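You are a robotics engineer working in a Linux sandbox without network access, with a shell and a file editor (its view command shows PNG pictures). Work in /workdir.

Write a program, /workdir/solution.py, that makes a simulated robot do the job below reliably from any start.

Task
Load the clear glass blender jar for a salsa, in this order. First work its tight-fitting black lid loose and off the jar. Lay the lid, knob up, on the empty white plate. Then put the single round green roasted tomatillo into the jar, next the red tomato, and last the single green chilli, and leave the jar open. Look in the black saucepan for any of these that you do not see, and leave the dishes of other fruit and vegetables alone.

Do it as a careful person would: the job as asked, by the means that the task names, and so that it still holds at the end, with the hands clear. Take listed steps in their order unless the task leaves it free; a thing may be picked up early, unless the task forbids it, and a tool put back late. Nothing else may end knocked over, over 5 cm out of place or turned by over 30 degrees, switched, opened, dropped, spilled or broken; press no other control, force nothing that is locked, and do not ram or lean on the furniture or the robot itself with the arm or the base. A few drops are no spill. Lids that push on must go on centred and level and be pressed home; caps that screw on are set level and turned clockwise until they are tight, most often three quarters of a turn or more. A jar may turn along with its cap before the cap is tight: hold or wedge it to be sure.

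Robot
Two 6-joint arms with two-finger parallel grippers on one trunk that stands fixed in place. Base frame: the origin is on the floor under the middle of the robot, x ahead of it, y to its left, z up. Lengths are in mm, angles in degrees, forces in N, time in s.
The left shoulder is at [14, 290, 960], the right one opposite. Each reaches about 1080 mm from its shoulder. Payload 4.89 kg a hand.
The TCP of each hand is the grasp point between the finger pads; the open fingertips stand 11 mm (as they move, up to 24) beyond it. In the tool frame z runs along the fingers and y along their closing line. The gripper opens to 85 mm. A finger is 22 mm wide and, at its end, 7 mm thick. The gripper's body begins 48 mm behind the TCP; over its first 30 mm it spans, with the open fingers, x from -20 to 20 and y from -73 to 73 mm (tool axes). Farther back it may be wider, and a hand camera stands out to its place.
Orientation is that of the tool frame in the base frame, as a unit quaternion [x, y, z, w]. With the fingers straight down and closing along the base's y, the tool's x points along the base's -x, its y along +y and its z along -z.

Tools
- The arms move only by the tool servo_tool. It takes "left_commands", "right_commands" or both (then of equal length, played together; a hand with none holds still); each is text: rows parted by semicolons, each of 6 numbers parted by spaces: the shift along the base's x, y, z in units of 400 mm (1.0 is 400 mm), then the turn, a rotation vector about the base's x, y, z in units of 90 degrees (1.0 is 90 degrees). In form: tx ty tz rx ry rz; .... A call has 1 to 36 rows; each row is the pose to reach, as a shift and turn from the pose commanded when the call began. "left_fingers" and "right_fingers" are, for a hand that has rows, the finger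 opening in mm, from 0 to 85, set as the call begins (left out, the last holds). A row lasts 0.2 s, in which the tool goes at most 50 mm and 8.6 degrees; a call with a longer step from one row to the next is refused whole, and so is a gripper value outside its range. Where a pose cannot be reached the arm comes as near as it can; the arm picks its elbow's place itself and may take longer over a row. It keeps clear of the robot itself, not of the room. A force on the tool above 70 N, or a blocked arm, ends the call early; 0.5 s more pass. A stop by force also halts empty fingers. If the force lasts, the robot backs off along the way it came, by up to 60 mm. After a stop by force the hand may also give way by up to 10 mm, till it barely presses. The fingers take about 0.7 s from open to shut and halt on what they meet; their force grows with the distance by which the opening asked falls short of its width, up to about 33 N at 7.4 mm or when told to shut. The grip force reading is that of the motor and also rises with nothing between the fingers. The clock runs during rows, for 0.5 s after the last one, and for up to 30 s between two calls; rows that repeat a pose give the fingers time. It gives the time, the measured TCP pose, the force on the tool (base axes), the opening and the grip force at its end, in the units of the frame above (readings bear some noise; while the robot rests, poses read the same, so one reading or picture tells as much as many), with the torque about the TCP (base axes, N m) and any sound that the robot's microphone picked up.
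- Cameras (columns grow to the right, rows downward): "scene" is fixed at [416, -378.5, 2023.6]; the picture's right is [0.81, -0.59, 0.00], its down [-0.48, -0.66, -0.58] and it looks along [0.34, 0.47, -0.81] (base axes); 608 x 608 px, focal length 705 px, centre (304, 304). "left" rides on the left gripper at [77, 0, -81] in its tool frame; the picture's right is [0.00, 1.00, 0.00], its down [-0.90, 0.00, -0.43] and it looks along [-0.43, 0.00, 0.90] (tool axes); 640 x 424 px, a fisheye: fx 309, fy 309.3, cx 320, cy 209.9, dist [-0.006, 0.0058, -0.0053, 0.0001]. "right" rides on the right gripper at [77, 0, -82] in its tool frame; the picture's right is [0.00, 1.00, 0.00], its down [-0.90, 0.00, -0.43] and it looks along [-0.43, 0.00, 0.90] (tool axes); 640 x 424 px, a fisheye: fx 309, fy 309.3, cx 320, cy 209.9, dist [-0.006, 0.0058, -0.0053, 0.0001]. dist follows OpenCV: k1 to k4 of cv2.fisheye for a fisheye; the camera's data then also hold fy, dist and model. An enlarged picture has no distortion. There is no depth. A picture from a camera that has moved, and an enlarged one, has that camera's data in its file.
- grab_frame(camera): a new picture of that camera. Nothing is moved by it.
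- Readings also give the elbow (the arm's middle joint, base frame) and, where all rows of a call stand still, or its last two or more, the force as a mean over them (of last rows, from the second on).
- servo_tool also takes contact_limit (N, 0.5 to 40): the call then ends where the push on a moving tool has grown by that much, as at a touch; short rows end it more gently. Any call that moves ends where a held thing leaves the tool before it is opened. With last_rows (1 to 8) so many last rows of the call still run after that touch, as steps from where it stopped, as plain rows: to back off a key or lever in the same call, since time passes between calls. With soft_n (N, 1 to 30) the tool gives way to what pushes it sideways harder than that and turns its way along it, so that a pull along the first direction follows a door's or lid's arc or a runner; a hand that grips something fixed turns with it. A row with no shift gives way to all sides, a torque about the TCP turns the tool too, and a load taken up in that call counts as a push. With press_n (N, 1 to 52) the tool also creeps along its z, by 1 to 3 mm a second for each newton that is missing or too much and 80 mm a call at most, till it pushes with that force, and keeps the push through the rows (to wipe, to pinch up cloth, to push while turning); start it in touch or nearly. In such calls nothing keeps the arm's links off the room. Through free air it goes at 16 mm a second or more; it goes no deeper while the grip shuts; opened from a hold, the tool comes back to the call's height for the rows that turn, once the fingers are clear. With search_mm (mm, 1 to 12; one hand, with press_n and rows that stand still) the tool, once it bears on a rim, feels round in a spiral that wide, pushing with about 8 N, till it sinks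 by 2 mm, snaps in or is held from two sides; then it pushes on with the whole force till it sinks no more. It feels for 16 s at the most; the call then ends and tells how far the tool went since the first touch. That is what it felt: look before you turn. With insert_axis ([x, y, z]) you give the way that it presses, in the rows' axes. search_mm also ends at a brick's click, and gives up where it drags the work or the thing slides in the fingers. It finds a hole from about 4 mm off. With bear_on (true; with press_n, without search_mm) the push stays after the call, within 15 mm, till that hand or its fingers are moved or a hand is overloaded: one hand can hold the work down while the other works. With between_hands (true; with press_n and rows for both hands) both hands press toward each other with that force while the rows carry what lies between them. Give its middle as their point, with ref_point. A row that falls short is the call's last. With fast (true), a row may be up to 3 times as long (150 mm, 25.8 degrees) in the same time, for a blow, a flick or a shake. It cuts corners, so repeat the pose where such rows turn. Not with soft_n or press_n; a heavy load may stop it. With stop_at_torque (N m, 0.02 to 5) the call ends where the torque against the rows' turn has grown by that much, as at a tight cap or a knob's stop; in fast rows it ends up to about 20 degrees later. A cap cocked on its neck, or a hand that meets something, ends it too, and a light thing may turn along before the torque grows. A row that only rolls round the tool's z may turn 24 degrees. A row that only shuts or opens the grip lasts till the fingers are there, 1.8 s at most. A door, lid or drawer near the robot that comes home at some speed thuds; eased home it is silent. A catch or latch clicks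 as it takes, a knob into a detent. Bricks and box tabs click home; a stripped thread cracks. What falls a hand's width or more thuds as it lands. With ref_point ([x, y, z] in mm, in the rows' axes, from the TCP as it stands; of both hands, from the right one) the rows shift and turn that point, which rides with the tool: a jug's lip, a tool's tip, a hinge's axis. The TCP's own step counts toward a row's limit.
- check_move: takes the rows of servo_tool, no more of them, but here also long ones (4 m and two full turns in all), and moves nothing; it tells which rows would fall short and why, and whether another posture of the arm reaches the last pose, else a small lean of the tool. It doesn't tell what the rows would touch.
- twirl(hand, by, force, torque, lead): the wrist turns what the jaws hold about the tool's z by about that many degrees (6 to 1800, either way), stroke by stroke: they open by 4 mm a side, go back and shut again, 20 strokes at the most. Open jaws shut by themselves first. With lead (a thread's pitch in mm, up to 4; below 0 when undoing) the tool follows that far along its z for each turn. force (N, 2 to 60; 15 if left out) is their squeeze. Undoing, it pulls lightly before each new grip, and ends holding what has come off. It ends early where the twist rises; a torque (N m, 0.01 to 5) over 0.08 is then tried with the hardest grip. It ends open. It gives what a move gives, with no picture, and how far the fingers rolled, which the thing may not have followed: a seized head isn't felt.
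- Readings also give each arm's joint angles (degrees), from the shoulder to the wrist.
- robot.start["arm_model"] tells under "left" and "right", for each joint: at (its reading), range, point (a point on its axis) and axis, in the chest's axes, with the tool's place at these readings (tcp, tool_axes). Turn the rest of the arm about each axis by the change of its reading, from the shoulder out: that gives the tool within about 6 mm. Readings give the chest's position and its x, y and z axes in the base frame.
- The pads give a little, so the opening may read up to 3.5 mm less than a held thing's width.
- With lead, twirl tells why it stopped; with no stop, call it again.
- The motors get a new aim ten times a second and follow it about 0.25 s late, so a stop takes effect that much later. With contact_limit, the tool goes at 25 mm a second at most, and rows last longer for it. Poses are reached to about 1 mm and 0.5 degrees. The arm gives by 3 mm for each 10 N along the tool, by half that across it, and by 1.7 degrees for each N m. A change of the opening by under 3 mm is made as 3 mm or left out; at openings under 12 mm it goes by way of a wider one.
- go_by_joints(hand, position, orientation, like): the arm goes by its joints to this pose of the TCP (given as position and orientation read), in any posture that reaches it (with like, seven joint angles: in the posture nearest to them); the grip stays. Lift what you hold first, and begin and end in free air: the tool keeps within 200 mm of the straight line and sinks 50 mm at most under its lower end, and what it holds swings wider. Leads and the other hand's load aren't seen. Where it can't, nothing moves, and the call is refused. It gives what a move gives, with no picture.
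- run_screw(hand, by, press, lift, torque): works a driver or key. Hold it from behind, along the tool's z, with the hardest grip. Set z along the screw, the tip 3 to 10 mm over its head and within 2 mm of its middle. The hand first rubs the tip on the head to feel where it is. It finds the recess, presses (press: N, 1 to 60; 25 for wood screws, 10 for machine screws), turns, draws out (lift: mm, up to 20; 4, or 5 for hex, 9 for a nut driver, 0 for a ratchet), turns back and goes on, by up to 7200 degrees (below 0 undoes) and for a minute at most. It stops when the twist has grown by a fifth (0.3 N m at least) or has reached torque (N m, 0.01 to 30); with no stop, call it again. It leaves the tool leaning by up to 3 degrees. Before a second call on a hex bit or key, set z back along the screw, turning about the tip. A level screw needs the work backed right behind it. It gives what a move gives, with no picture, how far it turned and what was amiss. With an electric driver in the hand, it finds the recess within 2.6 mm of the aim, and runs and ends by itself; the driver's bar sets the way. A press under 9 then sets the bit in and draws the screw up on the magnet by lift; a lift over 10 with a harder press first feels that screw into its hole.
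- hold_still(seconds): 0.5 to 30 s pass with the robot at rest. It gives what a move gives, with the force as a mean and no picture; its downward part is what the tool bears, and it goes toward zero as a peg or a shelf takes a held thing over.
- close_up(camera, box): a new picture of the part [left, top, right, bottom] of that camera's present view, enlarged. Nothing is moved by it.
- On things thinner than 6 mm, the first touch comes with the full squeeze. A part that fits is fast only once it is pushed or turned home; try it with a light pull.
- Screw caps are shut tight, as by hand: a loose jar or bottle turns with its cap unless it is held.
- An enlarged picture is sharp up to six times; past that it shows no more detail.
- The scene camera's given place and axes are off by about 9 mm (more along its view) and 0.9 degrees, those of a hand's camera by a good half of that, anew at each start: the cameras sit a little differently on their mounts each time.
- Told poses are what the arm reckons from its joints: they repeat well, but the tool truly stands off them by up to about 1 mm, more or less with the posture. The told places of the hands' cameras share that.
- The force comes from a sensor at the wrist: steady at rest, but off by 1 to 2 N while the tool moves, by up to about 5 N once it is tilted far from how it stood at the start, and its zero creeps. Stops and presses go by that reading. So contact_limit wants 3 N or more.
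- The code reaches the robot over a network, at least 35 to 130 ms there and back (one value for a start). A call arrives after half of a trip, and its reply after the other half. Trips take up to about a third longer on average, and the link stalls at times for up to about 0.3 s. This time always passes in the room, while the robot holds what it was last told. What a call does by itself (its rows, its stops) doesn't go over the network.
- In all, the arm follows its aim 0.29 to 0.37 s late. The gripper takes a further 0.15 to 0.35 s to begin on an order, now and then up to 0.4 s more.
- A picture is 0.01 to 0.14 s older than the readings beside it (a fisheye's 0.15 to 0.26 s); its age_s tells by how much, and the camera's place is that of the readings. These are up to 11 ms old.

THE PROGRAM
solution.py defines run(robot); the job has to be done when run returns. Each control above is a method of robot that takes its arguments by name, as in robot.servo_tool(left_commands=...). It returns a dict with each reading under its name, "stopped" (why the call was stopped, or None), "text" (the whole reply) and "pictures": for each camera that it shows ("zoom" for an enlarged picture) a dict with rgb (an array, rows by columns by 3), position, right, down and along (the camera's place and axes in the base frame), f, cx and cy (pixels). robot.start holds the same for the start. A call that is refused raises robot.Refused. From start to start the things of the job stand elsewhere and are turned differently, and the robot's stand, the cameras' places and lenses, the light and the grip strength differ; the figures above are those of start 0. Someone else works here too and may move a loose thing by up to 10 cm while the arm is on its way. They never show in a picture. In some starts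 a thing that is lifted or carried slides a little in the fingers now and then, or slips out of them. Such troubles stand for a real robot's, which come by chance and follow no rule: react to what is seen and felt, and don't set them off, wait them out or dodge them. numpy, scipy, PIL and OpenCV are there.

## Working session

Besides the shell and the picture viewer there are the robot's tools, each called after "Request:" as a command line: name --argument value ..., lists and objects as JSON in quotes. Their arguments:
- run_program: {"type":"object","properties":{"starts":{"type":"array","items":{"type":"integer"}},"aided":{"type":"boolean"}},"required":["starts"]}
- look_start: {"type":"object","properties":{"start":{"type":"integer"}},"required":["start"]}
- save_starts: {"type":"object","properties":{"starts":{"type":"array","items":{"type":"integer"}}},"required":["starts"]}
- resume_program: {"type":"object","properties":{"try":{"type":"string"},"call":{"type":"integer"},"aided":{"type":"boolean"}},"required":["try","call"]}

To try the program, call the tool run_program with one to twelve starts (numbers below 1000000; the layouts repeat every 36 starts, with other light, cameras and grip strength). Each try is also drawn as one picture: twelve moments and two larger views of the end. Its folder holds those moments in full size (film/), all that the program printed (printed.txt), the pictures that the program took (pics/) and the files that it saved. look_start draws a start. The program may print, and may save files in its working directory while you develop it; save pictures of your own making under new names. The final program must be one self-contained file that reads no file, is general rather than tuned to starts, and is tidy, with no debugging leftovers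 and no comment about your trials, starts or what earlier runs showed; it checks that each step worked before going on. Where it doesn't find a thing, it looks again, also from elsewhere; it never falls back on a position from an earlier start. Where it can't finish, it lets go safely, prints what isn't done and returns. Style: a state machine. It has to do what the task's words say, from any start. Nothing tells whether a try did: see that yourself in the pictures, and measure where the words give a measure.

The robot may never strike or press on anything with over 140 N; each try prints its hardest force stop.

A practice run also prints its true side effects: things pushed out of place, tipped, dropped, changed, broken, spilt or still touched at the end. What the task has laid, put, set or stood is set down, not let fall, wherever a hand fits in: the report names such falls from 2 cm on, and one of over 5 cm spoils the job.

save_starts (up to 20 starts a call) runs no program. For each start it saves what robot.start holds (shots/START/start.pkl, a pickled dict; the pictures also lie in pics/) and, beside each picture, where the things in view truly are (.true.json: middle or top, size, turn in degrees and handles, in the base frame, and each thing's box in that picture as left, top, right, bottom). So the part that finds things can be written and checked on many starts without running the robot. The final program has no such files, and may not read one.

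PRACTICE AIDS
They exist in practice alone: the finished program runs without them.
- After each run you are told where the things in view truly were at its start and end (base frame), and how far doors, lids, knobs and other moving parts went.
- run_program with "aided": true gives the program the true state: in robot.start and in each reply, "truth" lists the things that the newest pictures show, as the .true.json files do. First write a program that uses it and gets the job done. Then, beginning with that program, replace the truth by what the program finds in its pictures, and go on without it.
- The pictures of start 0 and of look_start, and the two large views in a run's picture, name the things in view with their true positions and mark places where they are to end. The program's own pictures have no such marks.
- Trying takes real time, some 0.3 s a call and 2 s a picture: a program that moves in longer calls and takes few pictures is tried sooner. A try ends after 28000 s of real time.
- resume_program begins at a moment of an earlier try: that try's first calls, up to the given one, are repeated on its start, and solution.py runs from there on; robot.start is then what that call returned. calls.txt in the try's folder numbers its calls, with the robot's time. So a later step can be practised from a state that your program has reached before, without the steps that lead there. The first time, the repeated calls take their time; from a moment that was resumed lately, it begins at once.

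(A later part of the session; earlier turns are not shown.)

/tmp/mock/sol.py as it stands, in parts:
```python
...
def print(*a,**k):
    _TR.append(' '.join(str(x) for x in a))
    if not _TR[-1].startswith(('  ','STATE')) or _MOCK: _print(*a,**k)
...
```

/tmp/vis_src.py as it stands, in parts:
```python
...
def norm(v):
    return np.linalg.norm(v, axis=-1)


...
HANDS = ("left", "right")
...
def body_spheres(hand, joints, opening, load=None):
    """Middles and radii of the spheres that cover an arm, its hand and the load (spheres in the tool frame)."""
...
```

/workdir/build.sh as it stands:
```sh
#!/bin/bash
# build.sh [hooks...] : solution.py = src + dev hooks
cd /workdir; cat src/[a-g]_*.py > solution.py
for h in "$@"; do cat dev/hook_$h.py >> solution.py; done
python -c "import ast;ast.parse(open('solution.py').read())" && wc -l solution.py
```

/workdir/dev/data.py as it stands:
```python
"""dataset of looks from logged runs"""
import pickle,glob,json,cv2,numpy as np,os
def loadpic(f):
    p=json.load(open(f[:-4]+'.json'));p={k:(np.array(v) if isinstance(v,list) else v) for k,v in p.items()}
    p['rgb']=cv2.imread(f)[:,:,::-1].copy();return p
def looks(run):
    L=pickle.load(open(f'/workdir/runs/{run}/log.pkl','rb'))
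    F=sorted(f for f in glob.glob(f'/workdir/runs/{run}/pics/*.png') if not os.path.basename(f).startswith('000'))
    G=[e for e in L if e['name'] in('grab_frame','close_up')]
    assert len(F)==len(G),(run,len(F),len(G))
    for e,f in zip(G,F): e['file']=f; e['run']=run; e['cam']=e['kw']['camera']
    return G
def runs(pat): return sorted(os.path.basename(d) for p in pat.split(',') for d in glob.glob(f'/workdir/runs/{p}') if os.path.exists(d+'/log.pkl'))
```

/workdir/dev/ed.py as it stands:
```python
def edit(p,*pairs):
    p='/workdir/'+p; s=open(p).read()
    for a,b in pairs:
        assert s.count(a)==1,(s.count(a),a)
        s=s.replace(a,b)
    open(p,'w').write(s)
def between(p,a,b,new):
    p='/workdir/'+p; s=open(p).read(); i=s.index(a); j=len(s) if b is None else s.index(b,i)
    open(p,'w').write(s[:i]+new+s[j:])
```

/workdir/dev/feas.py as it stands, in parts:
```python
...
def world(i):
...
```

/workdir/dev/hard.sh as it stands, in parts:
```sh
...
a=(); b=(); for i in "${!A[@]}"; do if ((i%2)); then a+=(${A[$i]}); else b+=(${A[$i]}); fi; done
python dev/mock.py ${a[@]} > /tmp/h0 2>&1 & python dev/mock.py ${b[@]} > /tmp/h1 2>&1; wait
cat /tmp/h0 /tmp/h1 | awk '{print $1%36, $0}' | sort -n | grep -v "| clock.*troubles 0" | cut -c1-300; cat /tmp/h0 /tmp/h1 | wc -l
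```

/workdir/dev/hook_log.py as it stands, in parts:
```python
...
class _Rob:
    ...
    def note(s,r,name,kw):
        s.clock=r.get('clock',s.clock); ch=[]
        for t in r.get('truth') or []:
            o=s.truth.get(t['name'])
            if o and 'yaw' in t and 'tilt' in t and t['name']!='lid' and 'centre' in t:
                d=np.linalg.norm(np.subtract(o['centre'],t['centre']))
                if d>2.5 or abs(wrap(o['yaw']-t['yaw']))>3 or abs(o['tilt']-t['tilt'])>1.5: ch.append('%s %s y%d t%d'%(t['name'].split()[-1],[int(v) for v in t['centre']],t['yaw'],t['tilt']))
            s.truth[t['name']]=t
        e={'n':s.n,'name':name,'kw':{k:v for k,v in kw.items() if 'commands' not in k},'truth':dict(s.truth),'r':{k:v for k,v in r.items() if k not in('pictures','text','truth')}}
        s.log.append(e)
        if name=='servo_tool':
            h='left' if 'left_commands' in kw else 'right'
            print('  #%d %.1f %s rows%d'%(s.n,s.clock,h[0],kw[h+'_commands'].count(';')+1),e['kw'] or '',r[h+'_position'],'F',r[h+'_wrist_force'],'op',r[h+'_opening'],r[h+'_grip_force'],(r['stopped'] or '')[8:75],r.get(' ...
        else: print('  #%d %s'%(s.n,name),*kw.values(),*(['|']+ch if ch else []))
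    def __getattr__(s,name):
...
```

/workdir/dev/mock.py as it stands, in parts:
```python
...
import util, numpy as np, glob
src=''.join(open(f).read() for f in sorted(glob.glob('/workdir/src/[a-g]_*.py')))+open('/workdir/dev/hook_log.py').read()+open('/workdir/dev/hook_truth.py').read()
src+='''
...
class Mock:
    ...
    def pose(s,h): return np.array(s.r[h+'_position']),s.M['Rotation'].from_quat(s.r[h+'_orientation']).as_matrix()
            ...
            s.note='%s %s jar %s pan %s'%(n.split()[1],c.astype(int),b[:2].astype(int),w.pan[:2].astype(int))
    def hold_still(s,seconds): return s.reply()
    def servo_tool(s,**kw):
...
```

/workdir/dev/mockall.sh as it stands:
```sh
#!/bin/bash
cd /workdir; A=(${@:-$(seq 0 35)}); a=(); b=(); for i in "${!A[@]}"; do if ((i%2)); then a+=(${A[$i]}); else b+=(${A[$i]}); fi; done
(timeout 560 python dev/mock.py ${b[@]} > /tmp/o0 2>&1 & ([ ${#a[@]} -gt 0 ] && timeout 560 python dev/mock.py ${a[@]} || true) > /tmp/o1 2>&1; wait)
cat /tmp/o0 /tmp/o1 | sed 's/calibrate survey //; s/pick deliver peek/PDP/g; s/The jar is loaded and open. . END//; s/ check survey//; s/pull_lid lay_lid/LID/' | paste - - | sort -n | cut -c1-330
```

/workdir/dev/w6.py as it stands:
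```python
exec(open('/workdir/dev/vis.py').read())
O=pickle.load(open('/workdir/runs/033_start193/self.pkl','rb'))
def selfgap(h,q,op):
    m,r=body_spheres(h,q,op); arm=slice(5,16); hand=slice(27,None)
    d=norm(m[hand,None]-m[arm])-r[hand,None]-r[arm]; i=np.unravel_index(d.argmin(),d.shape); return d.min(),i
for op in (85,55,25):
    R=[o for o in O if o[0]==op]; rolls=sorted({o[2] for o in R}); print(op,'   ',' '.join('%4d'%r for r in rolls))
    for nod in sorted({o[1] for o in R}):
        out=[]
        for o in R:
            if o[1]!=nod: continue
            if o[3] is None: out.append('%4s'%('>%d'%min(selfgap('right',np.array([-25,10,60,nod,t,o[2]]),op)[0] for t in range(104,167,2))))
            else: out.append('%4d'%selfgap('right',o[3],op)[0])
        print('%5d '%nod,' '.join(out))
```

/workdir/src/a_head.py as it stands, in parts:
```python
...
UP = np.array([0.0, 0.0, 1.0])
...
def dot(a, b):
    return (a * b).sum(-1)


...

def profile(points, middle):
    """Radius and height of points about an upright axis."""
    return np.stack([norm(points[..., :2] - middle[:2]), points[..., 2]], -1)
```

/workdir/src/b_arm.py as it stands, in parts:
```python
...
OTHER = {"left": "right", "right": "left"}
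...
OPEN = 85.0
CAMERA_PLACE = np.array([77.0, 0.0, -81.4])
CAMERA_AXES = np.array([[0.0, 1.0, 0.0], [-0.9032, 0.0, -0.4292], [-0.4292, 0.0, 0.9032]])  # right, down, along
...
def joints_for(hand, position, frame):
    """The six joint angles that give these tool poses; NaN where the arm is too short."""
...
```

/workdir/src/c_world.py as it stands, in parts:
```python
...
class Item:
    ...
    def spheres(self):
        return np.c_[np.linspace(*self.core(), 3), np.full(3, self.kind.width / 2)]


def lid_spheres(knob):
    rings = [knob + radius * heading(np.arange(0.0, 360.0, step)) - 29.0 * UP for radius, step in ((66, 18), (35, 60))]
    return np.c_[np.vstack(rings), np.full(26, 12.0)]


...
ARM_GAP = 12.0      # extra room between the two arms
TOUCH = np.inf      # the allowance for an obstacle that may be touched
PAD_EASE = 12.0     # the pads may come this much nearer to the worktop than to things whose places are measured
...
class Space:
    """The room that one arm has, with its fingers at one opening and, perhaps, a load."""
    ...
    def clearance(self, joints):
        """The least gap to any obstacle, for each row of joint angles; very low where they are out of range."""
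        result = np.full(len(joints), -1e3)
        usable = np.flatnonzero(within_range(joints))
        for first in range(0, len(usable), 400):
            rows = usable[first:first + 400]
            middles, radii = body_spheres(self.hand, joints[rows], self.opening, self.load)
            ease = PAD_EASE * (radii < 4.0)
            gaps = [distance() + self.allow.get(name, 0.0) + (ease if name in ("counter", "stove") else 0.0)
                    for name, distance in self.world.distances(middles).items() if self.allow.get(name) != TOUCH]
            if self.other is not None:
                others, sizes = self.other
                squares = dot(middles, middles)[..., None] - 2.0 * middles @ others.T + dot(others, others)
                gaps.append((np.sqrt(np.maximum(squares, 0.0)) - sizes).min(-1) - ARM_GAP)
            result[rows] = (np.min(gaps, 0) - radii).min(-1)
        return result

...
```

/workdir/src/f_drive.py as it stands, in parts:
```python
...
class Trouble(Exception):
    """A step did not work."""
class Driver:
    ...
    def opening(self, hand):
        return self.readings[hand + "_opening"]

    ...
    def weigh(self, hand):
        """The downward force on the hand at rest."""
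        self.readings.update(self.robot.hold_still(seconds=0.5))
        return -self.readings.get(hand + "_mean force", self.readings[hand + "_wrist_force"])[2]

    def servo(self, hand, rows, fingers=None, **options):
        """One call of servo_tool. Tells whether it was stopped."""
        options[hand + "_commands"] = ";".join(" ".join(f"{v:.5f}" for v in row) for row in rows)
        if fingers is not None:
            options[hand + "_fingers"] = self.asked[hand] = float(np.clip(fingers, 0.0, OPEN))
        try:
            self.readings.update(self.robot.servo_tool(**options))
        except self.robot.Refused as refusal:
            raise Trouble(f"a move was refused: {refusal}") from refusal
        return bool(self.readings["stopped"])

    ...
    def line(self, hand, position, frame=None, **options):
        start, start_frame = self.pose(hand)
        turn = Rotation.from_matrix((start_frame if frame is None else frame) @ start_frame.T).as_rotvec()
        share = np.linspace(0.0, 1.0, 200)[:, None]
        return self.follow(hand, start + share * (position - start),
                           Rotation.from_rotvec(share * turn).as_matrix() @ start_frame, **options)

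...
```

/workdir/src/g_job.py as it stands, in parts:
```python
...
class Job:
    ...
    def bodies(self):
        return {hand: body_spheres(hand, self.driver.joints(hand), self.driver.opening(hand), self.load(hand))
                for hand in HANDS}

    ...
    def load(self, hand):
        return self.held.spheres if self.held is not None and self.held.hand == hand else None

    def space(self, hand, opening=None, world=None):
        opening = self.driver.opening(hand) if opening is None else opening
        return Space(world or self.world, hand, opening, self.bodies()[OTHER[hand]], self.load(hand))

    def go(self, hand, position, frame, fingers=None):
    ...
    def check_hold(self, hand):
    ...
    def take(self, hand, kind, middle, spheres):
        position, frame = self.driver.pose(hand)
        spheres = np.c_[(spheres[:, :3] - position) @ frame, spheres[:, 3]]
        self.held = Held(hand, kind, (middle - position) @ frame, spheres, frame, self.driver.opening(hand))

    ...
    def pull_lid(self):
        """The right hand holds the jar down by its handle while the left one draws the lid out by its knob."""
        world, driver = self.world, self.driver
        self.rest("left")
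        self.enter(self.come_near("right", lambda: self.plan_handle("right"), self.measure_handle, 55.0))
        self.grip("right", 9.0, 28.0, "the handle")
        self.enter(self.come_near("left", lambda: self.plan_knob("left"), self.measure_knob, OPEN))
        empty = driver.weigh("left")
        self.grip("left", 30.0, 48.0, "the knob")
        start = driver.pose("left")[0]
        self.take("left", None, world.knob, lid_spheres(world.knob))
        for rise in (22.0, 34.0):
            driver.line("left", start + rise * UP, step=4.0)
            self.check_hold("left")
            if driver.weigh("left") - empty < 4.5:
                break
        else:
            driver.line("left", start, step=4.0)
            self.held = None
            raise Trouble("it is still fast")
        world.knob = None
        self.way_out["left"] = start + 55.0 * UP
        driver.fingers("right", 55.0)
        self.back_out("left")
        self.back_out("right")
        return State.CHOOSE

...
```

```bash
cd /workdir && python dev/w6.py; grep -n "fall short\|would" runs/033_start193/printed.txt | head -5; ls runs | tail -5
```

```text
85     -165 -150 -135 -120 -105  -90  -75  -60  -45  -30  -15    0   15   30   45   60   75   90  105  120  135  150  165
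  -50    -3  -15  -26  -31  -47  -49  -27   -9   -2   -4   -8  -17  -20    2   -1   -1    0    4   -2    0    7   -5  -10
  -35    -2    3   -4   -4  -23  -40  -42  -25   -2    0   -5  -15  -17   -2   -2   -2    3    7   -3    0   -2   -8    3
  -20     0    1   -2    0   -3   -4  -19  -39  -21   -2    2   -8  -12    1    0    4   -3   -4   -5    0    0   -2    2
   -5   >11    0   -4    4    2    1   -1  -14  -29  -30 >-48 >-49 >-48    0   -4    4    2    1   -1   -1    1    1  >11
   10   >18  >10   14    6    5    3    3   -4  -22 >-36 >-38 >-37 >-36 >-19   14    6    5    3    3    6   14  >18  >18
   25   >18   11   13   11    9   12   13    1 >-23 >-36 >-38 >-26 >-23    2   13   11   11   12   13   14  >18  >18  >18
   40   >18   11    7    7   10   16   17  >-4 >-23 >-36 >-38 >-26 >-11   11    7    7   10   16   17  >18  >18  >18  >18
   55   >18   11    7    7    7   12    9  >-4 >-23 >-36 >-38 >-26  >-5   11    7    7    7    8    9  >18  >18  >18  >18
   70   >18   13   10   10   10   12   13  >-4 >-23 >-36 >-38 >-26  >-5   13   10   10   10   12   13  >18  >18  >18  >18
   85   >18   14   10   10   14   12   13  >-4 >-23 >-36 >-38 >-26  >-5   14   10   10   14   12   13  >18  >18  >18  >18
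  100   >18   14   13   14   14   16   17  >-4 >-23 >-36 >-38 >-26  >-5   16   13   14   14   16   17  >18  >18  >18  >18
  115   >18   16   13   14   18   20   17    6 >-23 >-36 >-38 >-26  >-5   16   13   14   18   16   17  >18  >18  >18  >18
  130   >18   16   13   14   18   20   20    6 >-23 >-36 >-38 >-26  >-5   16   17   14   18   20   21   18  >18  >18  >18
  145   >18   14   13   14   18   20   20    6 >-23 >-36 >-38 >-26  >-5   14   17   14   18   20   21   18  >18  >18  >18
  160   >18   11   13   14   18   20   20    6 >-23 >-36 >-38 >-26  >-5   11   13   14   18   20   21   18  >18  >18  >18
  175   >18  >10   13   10   18   20   20    1 >-23 >-36 >-38 >-26  >-5  >10   13   14   18   20   17  >18  >18  >18  >18
  190   >18   11   10   10   14   16   11 >-10 >-23 >-36 >-38 >-26  >-5   11   10   10   14   16   17  >18  >18  >18  >18
  205    12   11    7    7   10   16   -2 >-22 >-28 >-36 >-38 >-26   -5   11    7    7   10   16   13  >18  >18  >18  >18
  220    11   13    4    4    7    6  -13 >-33 >-38 >-36 >-38  -18   10   13    4    4    7   12   13  >11  >11  >11  >11
  235    10    6    7    7    0  -20  -35 >-39 >-44 >-38  -33   -1   10   11    7    7    7    8    2   >0   >0   >0    4
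  250     9    8    9    1  -17  -32  -35  -35  -41  -35  -14   10    9    8    9   11    7    0  -12  -15  -15  -12    4
55     -165 -135 -105  -75  -45  -15   15   45   75  105  135  165
   40   >18    3    6   12 >-23 >-38 >-11    3    6   12  >18  >18
   70   >18    5    6    8 >-23 >-38  >-5    5    6    8  >18  >18
  100   >18    8   10   16 >-23 >-38  >-5   10   10   12  >18  >18
  130   >18   10   14   16 >-23 >-38  >-5   10   14   16  >18  >18
  160   >18   10   14   16 >-23 >-38  >-5   10   14   16  >18  >18
25     -165 -135 -105  -75  -45  -15   15   45   75  105  135  165
   40   >18    2   -3  >10 >-23 >-38 >-11    2   -3  >10  >18  >18
   70   >18    3    0  >10 >-23 >-38  >-5    3    0  >10  >18  >18
  100   >18    4    6   10 >-23 >-38  >-5    4    6   10  >18  >18
  130   >18    4    6   10 >-23 >-38  >-5    6    6   10  >18  >18
  160   >18   >2    6   10 >-23 >-38  >-5   >2    6   10  >18  >18
1:603 row 8, 9, 10, 11, 12, 13, 14, 15, 16, 17, 18, 19, 20, 21, 22, 23, 24, 25, 26, 27, 28, 29, 30, 31, 32, 33, 34, 35, 36 (row 8: the arm would meet the robot's body; short by 64.0 mm and 28.0 degrees; ano
031_start193
031_start194
031_start196
032_start193
033_start193
```

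```bash
cd /workdir && cat > dev/w8.py <<'E'
exec(open('/workdir/dev/vis.py').read())
np.set_printoptions(precision=0,suppress=True,linewidth=200)
def selfgap(h,q,op):
    m,r=body_spheres(h,q,op); arm=slice(5,16); hand=slice(28,None)
    d=norm(m[hand,None]-m[arm])-r[hand,None]-r[arm]; i=np.unravel_index(d.argmin(),d.shape); return d.min(),i
for op in (85,55,36):
  print(op,'    ',' '.join('%4d'%r for r in range(-165,166,15)))
  for tilt in (20,50,70,90,110,120,130,135,140,145,150,155):
    print('%5d  '%tilt,' '.join('%4d'%selfgap('right',np.array([-25,10,60,100,tilt,r]),op)[0] for r in range(-165,166,15)))
O=pickle.load(open('/workdir/runs/033_start193/self.pkl','rb'))
g=[(round(selfgap('right',o[3],o[0])[0]),o[0],o[1],o[2],o[3][4]) for o in O if o[3] is not None]
print(sorted(g)[-12:])
G=[]
for run in data.runs('026*,03[01]*'):
    L=pickle.load(open(f'/workdir/runs/{run}/log.pkl','rb'))
    for e in L:
        if e['name']!='servo_tool': continue
        for h in HANDS:
            q=np.array(e['r'][h+'_joint angles'])[[0,1,3,4,5,6]]; op=e['r'][h+'_opening']
            G.append(selfgap(h,q,op)[0])
print(np.percentile(G,[0,0.5,1,2,5,10,25,50,75,100]))
E
python dev/w8.py
```

```text
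85      -165 -150 -135 -120 -105  -90  -75  -60  -45  -30  -15    0   15   30   45   60   75   90  105  120  135  150  165
   20    176  176  176  176  176  176  176  176  176  176  176  176  176  176  176  176  176  176  176  176  176  176  176
   50    158  158  158  158  158  158  158  155  153  154  157  158  158  158  158  158  158  158  158  158  158  158  158
   70    140  140  140  140  140  139  130  125  125  126  132  140  140  140  140  140  140  140  140  140  140  140  140
   90    116  116  116  116  116  108   97   92   91   93  101  114  116  116  116  116  116  116  116  116  116  116  116
  110     89   85   84   85   89   76   64   57   55   57   67   81   89   85   84   85   89   89   89   89   89   89   89
  120     72   67   66   67   73   61   46   38   37   39   48   63   72   67   66   67   73   75   75   75   75   75   75
  130     54   48   47   48   54   48   31   19   17   20   29   44   54   48   47   48   54   61   61   61   61   61   61
  135     47   39   37   38   45   43   24   11    7    9   20   35   47   39   37   38   45   54   55   55   55   55   55
  140     39   30   28   28   34   40   19    4   -1    0   10   25   39   30   28   28   34   45   48   48   48   48   48
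  145     33   22   19   19   24   35   16   -1  -10  -10    0   16   33   22   19   19   24   35   42   42   42   42   42
  150     28   16   10   10   14   24   16   -4  -17  -18  -10    6   26   16   10   10   14   24   37   37   37   37   37
  155     26   12    3    2    5   14   18   -4  -22  -25  -20   -3   16   12    3    2    5   14   28   32   32   32   32
55      -165 -150 -135 -120 -105  -90  -75  -60  -45  -30  -15    0   15   30   45   60   75   90  105  120  135  150  165
   20    176  176  176  176  176  176  176  176  176  176  176  176  176  176  176  176  176  176  176  176  176  176  176
   50    158  158  158  158  158  158  158  155  153  154  157  158  158  158  158  158  158  158  158  158  158  158  158
   70    140  140  140  140  140  139  130  125  125  126  132  140  140  140  140  140  140  140  140  140  140  140  140
   90    116  116  116  116  116  108   97   92   91   93  101  114  116  116  116  116  116  116  116  116  116  116  116
  110     89   89   89   89   89   76   64   57   55   57   67   81   89   89   89   89   89   89   89   89   89   89   89
  120     75   72   72   73   75   61   46   38   37   39   48   63   75   72   72   73   75   75   75   75   75   75   75
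  130     59   53   52   53   59   48   31   19   17   20   29   44   59   53   52   53   59   61   61   61   61   61   61
  135     50   43   42   43   49   43   24   11    7    9   20   35   50   43   42   43   49   55   55   55   55   55   55
  140     42   34   32   33   38   40   19    4   -1    0   10   25   42   34   32   33   38   48   48   48   48   48   48
  145     36   26   23   23   28   38   16   -1  -10  -10    0   16   35   26   23   23   28   38   42   42   42   42   42
  150     31   19   14   14   18   27   16   -4  -17  -18  -10    6   26   19   14   14   18   27   37   37   37   37   37
  155     28   14    6    5    8   17   18   -4  -22  -25  -20   -3   16   14    6    5    8   17   30   32   32   32   32
36      -165 -150 -135 -120 -105  -90  -75  -60  -45  -30  -15    0   15   30   45   60   75   90  105  120  135  150  165
   20    176  176  176  176  176  176  176  176  176  176  176  176  176  176  176  176  176  176  176  176  176  176  176
   50    158  158  158  158  158  158  158  155  153  154  157  158  158  158  158  158  158  158  158  158  158  158  158
   70    140  140  140  140  140  139  130  125  125  126  132  140  140  140  140  140  140  140  140  140  140  140  140
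   90    116  116  116  116  116  108   97   92   91   93  101  114  116  116  116  116  116  116  116  116  116  116  116
  110     89   89   89   89   89   76   64   57   55   57   67   81   89   89   89   89   89   89   89   89   89   89   89
  120     75   75   75   75   75   61   46   38   37   39   48   63   75   75   75   75   75   75   75   75   75   75   75
  130     61   56   55   56   61   48   31   19   17   20   29   44   61   56   55   56   61   61   61   61   61   61   61
  135     53   46   45   46   52   43   24   11    7    9   20   35   53   46   45   46   52   55   55   55   55   55   55
  140     45   37   35   36   41   40   19    4   -1    0   10   25   45   37   35   36   41   48   48   48   48   48   48
  145     38   28   25   26   31   38   16   -1  -10  -10    0   16   35   28   25   26   31   40   42   42   42   42   42
  150     32   21   16   16   20   30   16   -4  -17  -18  -10    6   26   21   16   16   20   30   37   37   37   37   37
  155     29   16    9    8   10   20   18   -4  -22  -25  -20   -3   16   16    9    8   10   20   32   32   32   32   32
[(20, 85, 175, -90, np.float64(152.0)), (20, 85, 175, 90, np.float64(152.0)), (21, 85, 130, -75, np.float64(158.0)), (21, 85, 145, -75, np.float64(158.0)), (21, 85, 160, -75, np.float64(158.0)), (21, 85, 175, -75, np.float64(158.0)), (22, 85, 130, 105, np.float64(158.0)), (22, 85, 130, 120, np.float64(166.0)), (22, 85, 145, 105, np.float64(158.0)), (22, 85, 145, 120, np.float64(166.0)), (22, 85, 160, 105, np.float64(158.0)), (22, 85, 160, 120, np.float64(166.0))]
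[ -8.  20.  24.  32.  88. 102. 113. 126. 149. 172.]
```

```bash
cd /workdir && cp -r src src_bak_033 && python - <<'E'
exec(open('dev/ed.py').read())
edit('src/b_arm.py',
('''CAMERA_PLACE = np.array([77.0''','''FOREARM_SPHERES, HAND_SPHERES = slice(5, 16), slice(28, None)  # parts of what body_spheres gives
CAMERA_PLACE = np.array([77.0'''))
edit('src/a_head.py',
('''def profile(points, middle):''','''def sphere_distance(points, middles, radii):
    """Signed distance to the nearest of some spheres."""
    squares = (dot(points, points)[..., None] - 2.0 * points @ np.swapaxes(middles, -1, -2)
               + dot(middles, middles)[..., None, :])
    return (np.sqrt(np.maximum(squares, 0.0)) - radii).min(-1)


def profile(points, middle):'''))
edit('src/c_world.py',
('''TOUCH = np.inf ''','''OWN_GAP = 24.0      # the room that a hand needs to its own forearm
TOUCH = np.inf '''),
('''                others, sizes = self.other
                squares = dot(middles, middles)[..., None] - 2.0 * middles @ others.T + dot(others, others)
                gaps.append((np.sqrt(np.maximum(squares, 0.0)) - sizes).min(-1) - ARM_GAP)
            result[rows] = (np.min(gaps, 0) - radii).min(-1)
''','''                gaps.append(sphere_distance(middles, *self.other) - ARM_GAP)
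            own = sphere_distance(middles[:, HAND_SPHERES], middles[:, FOREARM_SPHERES], radii[FOREARM_SPHERES])
            own = (own - radii[HAND_SPHERES]).min(-1) - OWN_GAP  # it rests on the joints alone, so a little is plenty
            result[rows] = np.minimum((np.min(gaps, 0) - radii).min(-1), 4.0 * own)
'''))
edit('src/f_drive.py',
('''        """One call of servo_tool. Tells whether it was stopped."""
        options[hand + "_commands"] = ";".join(" ".join(f"{v:.5f}" for v in row) for row in rows)
        if fingers is not None:
            options[hand + "_fingers"] = self.asked[hand] = float(np.clip(fingers, 0.0, OPEN))
        try:
            self.readings.update(self.robot.servo_tool(**options))
''','''        """One call of servo_tool, unless the arm could not follow it. Tells whether it was stopped."""
        commands = {hand + "_commands": ";".join(" ".join(f"{v:.5f}" for v in row) for row in rows)}
        try:
            if np.any(rows) and hand + " hand would fall short" in self.robot.check_move(**commands):
                raise Trouble(f"the {hand} arm cannot make the move")
            if fingers is not None:
                options[hand + "_fingers"] = self.asked[hand] = float(np.clip(fingers, 0.0, OPEN))
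            self.readings.update(self.robot.servo_tool(**commands, **options))
'''))
edit('src/g_job.py',
('''        self.take("left", None, world.knob, lid_spheres(world.knob))
        for rise in (22.0, 34.0):
            driver.line("left", start + rise * UP, step=4.0)
            self.check_hold("left")
            if driver.weigh("left") - empty < 4.5:
                break
        else:
            driver.line("left", start, step=4.0)
            self.held = None
            raise Trouble("it is still fast")
        world.knob = None
''','''        for rise in (22.0, 34.0):
            driver.line("left", start + rise * UP, step=4.0)
            if driver.opening("left") < 30.0:
                raise Trouble("the knob has left the fingers")
            if driver.weigh("left") - empty < 4.5:
                break
        else:
            driver.line("left", start, step=4.0)
            raise Trouble("it is still fast")
        knob, world.knob = world.knob + driver.pose("left")[0] - start, None
        self.take("left", None, knob, lid_spheres(knob))
'''),
('''        return Space(world or self.world, hand, opening, self.bodies()[OTHER[hand]], self.load(hand))
''','''        other, (middles, radii) = OTHER[hand], self.bodies()[OTHER[hand]]
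        if self.way_out[other] is not None:
            joints = joints_for(other, self.way_out[other], self.driver.pose(other)[1])
            if np.isfinite(joints).all():
                backed_out = body_spheres(other, joints, self.driver.opening(other), self.load(other))[0]
                middles, radii = np.vstack([middles, backed_out]), np.tile(radii, 2)
        return Space(self.world, hand, opening, (middles, radii), self.load(hand))
'''),
('''    def space(self, hand, opening=None, world=None):
''','''    def space(self, hand, opening=None):
        """The room for a hand, which leaves the other one free to back out."""
'''))
edit('dev/mock.py',('''    def hold_still(s,seconds)''','''    def check_move(s,**kw): return {}
    def hold_still(s,seconds)'''))
E
grep -n "self.space(" src/g_job.py; head -c 1500 runs/033_start193/printed.txt; cat runs/032_start193/printed.txt | head -c 1500; cat runs/032_start193/calls.txt | head -5
```

```text
206:        reach = plan(self.space(hand, OPEN), self.driver.joints(hand))
333:        start, space, least_x = self.driver.joints(hand), self.space(hand, opening), None
433:        return self.space(hand, OPEN).allowing(lid=10.0)
560:        return best_reach(self.space(hand, 55.0), positions, turn @ grips.frames[:, 0], grips.ways_out[:, 0] @ turn.T,
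607:            space = self.space(hand, 70.0).allowing(plate=TOUCH, counter=8.0)
642:            spaces = (self.space(hand).allowing(clutter=nearer) for nearer in (0.0, 8.0, 16.0))
661:            return plan_drop(self.space(hand), kind, held.middle, self.driver.joints(hand))
702:        space = self.space(hand, kind.width + RELEASE_GAP).allowing(counter=6.0)
603 row 8, 9, 10, 11, 12, 13, 14, 15, 16, 17, 18, 19, 20, 21, 22, 23, 24, 25, 26, 27, 28, 29, 30, 31, 32, 33, 34, 35, 36 (row 8: the arm would meet the robot's body; short by 64.0 mm and 28.0 degrees; ano
start [698.4, 183.9, 1099.1] [48.0, 54.8, 0.0, 37.8, 112.1, 147.9, -112.9] 
   TEXT taken
CHECK {'stopped': None, 'text': "right hand would fall short: row 3, 4, 5 (row 3: the arm would meet the robot's body; short by 8.0 mm and 4.0 degrees; no clear posture reaches the last pose from here; it does with the tool turned by [4.0, -2.0, 14.0] degrees about the base axes)", 'right hand would fall short': "row 3, 4, 5 (row 3: the arm would meet the robot's body; short by 8.0 mm and 4.0 degrees; no clear posture reaches the last pose from here; it does with the tool turned by [4.0, -2.0, 14.0] degrees about the base axes)", 'truth': [{'name': 'blender jar', 'centre': [840.0, 98.0, 1017.0], 'size': [194.0, 146.0, 235.0], 'yaw': 152.0, 'tilt': 0, 'foot_top_z': [900.0, 1135.0], 'handles': [[767.0, 136.0, 1047.0]]}, {'name': 'blender lid', 'centre': [861.0, 87.0, 1150.0], 'size': [152.0, 152.0, 46.0], 'yaw': 152.0, 'tilt': 0, 'foot_top_z': [1127.0, 1173.0], 'handles': [[861.0, 87.0, 1168.0]]}, {'name': 'enamel plate', 'centre': [746.0, 662.0, 911.0], 'size': [210.0, 200.0, 23.0], 'yaw': 178.0, 'tilt': 0, 'foot_top_z': [900.0, 922.0]}, {'name': 'roasted tomatillo', 'centre': [889.0, -285.0, 964.0], 'size': [37.0, 37.0, 31.0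], 'yaw': -93.0, 'tilt': 29, 'foot_top_z': [938.0, 989.0]}, {'name': 'plum tomato', 'centre': [851.0, -205.0, 972.0], 'size': [72.0, 50.0, 50.0], 'yaw': -95.0, 'tilt': 67, 'foot_top_z': [939.0, 1005.0]}, {'name': 'jalapeno chilli', 'centre': [919.0, 595.0, 911.0], 'si1 2.5 s servo_tool
2 2.6 s grab_frame
3 5.2 s servo_tool
4 5.3 s grab_frame
5 7.6 s servo_tool
```

```bash
cd /workdir && tail -3 runs/032_start193/calls.txt; python - <<'E'
exec(open('dev/ed.py').read())
edit('dev/hook_log.py',("""        else: print('  #%d %s'%(s.n,name),""","""        elif name=='check_move':
            if 'short' in r.get('text',''): print('SHORT #%d'%s.n,r['text'][:200])
            if ch: print('  #%d |'%s.n,*ch)
        else: print('  #%d %s'%(s.n,name),"""))
E
time dev/mockall.sh
```

```text
38 84.2 s servo_tool
39 85.0 s servo_tool
40 86.8 s servo_tool
0 turn_jar turn_jar LID turn_back turn_back PDP pick deliver set_down PDP PDP	     /  clock 281 calls 231 cpu 10 troubles 0
1 LID PDP PDP PDP	     /  clock 184 calls 153 cpu 19 troubles 0
2 turn_jar LID turn_back PDP PDP PDP	     /  clock 209 calls 179 cpu 17 troubles 0
3 slide_jar pick set_down slide_jar LID PDP PDP PDP	     /  clock 270 calls 209 cpu 12 troubles 0
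4 turn_jar LID turn_back PDP PDP PDP	     /  clock 224 calls 183 cpu 13 troubles 0
5 LID PDP PDP PDP	     /  clock 173 calls 149 cpu 15 troubles 0
6 turn_jar LID turn_back pick deliver set_down PDP pick deliver set_down PDP PDP	     /  clock 291 calls 227 cpu 14 troubles 0
7 LID PDP PDP PDP	     /  clock 194 calls 155 cpu 20 troubles 0
8 LID PDP PDP PDP	     /  clock 188 calls 153 cpu 17 troubles 0
9 LID PDP PDP PDP	     /  clock 190 calls 153 cpu 15 troubles 0
10 slide_jar LID PDP PDP PDP	     /  clock 181 calls 153 cpu 28 troubles 0
11 slide_jar pick set_down slide_jar LID PDP PDP PDP	     /  clock 256 calls 205 cpu 24 troubles 0
12 LID PDP PDP PDP	     /  clock 194 calls 153 cpu 10 troubles 0
13 turn_jar LID turn_back PDP PDP PDP	     /  clock 239 calls 183 cpu 20 troubles 0
14 turn_jar LID turn_back PDP PDP PDP	     /  clock 210 calls 179 cpu 20 troubles 0
15 turn_jar LID turn_back PDP PDP PDP	     /  clock 214 calls 179 cpu 21 troubles 0
16 turn_jar LID turn_back PDP PDP PDP	     /  clock 234 calls 183 cpu 15 troubles 0
17 slide_jar pick set_down slide_jar turn_jar LID turn_back PDP PDP PDP	     /  clock 288 calls 229 cpu 26 troubles 0
18 LID PDP PDP PDP	     /  clock 198 calls 157 cpu 19 troubles 0
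19 turn_jar LID turn_back PDP PDP PDP	     /  clock 215 calls 179 cpu 24 troubles 0
20 turn_jar LID turn_back PDP PDP PDP	     /  clock 225 calls 181 cpu 18 troubles 0
21 turn_jar LID turn_back PDP PDP PDP	     /  clock 212 calls 179 cpu 17 troubles 0
22 slide_jar pick set_down slide_jar LID PDP PDP PDP	     /  clock 255 calls 205 cpu 26 troubles 0
23 turn_jar LID turn_back PDP PDP PDP	     /  clock 220 calls 181 cpu 20 troubles 0
24 turn_jar LID turn_back PDP PDP PDP	     /  clock 219 calls 179 cpu 18 troubles 0
25 LID PDP PDP PDP	     /  clock 190 calls 153 cpu 21 troubles 0
26 turn_jar LID turn_back PDP PDP PDP	     /  clock 240 calls 183 cpu 10 troubles 0
27 slide_jar pick set_down slide_jar turn_jar LID turn_back PDP PDP PDP	     /  clock 282 calls 229 cpu 29 troubles 0
28 turn_jar LID turn_back PDP PDP PDP	     /  clock 234 calls 183 cpu 16 troubles 0
29 LID PDP PDP PDP	     /  clock 183 calls 151 cpu 20 troubles 0
30 turn_jar LID turn_back PDP PDP PDP	     /  clock 210 calls 179 cpu 19 troubles 0
31 LID PDP PDP PDP	     /  clock 185 calls 153 cpu 15 troubles 0
32 turn_jar LID turn_back PDP PDP PDP	     /  clock 221 calls 179 cpu 18 troubles 0
33 LID PDP PDP PDP	     /  clock 192 calls 153 cpu 12 troubles 0
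34 turn_jar LID turn_back PDP PDP PDP	     /  clock 234 calls 183 cpu 13 troubles 0
35 LID PDP PDP PDP	     /  clock 205 calls 159 cpu 8 troubles 0
real	5m54.095s
user	10m38.759s
sys	0m2.816s
```

```bash
cd /workdir && ./build.sh log
```

```text
2039 solution.py
```

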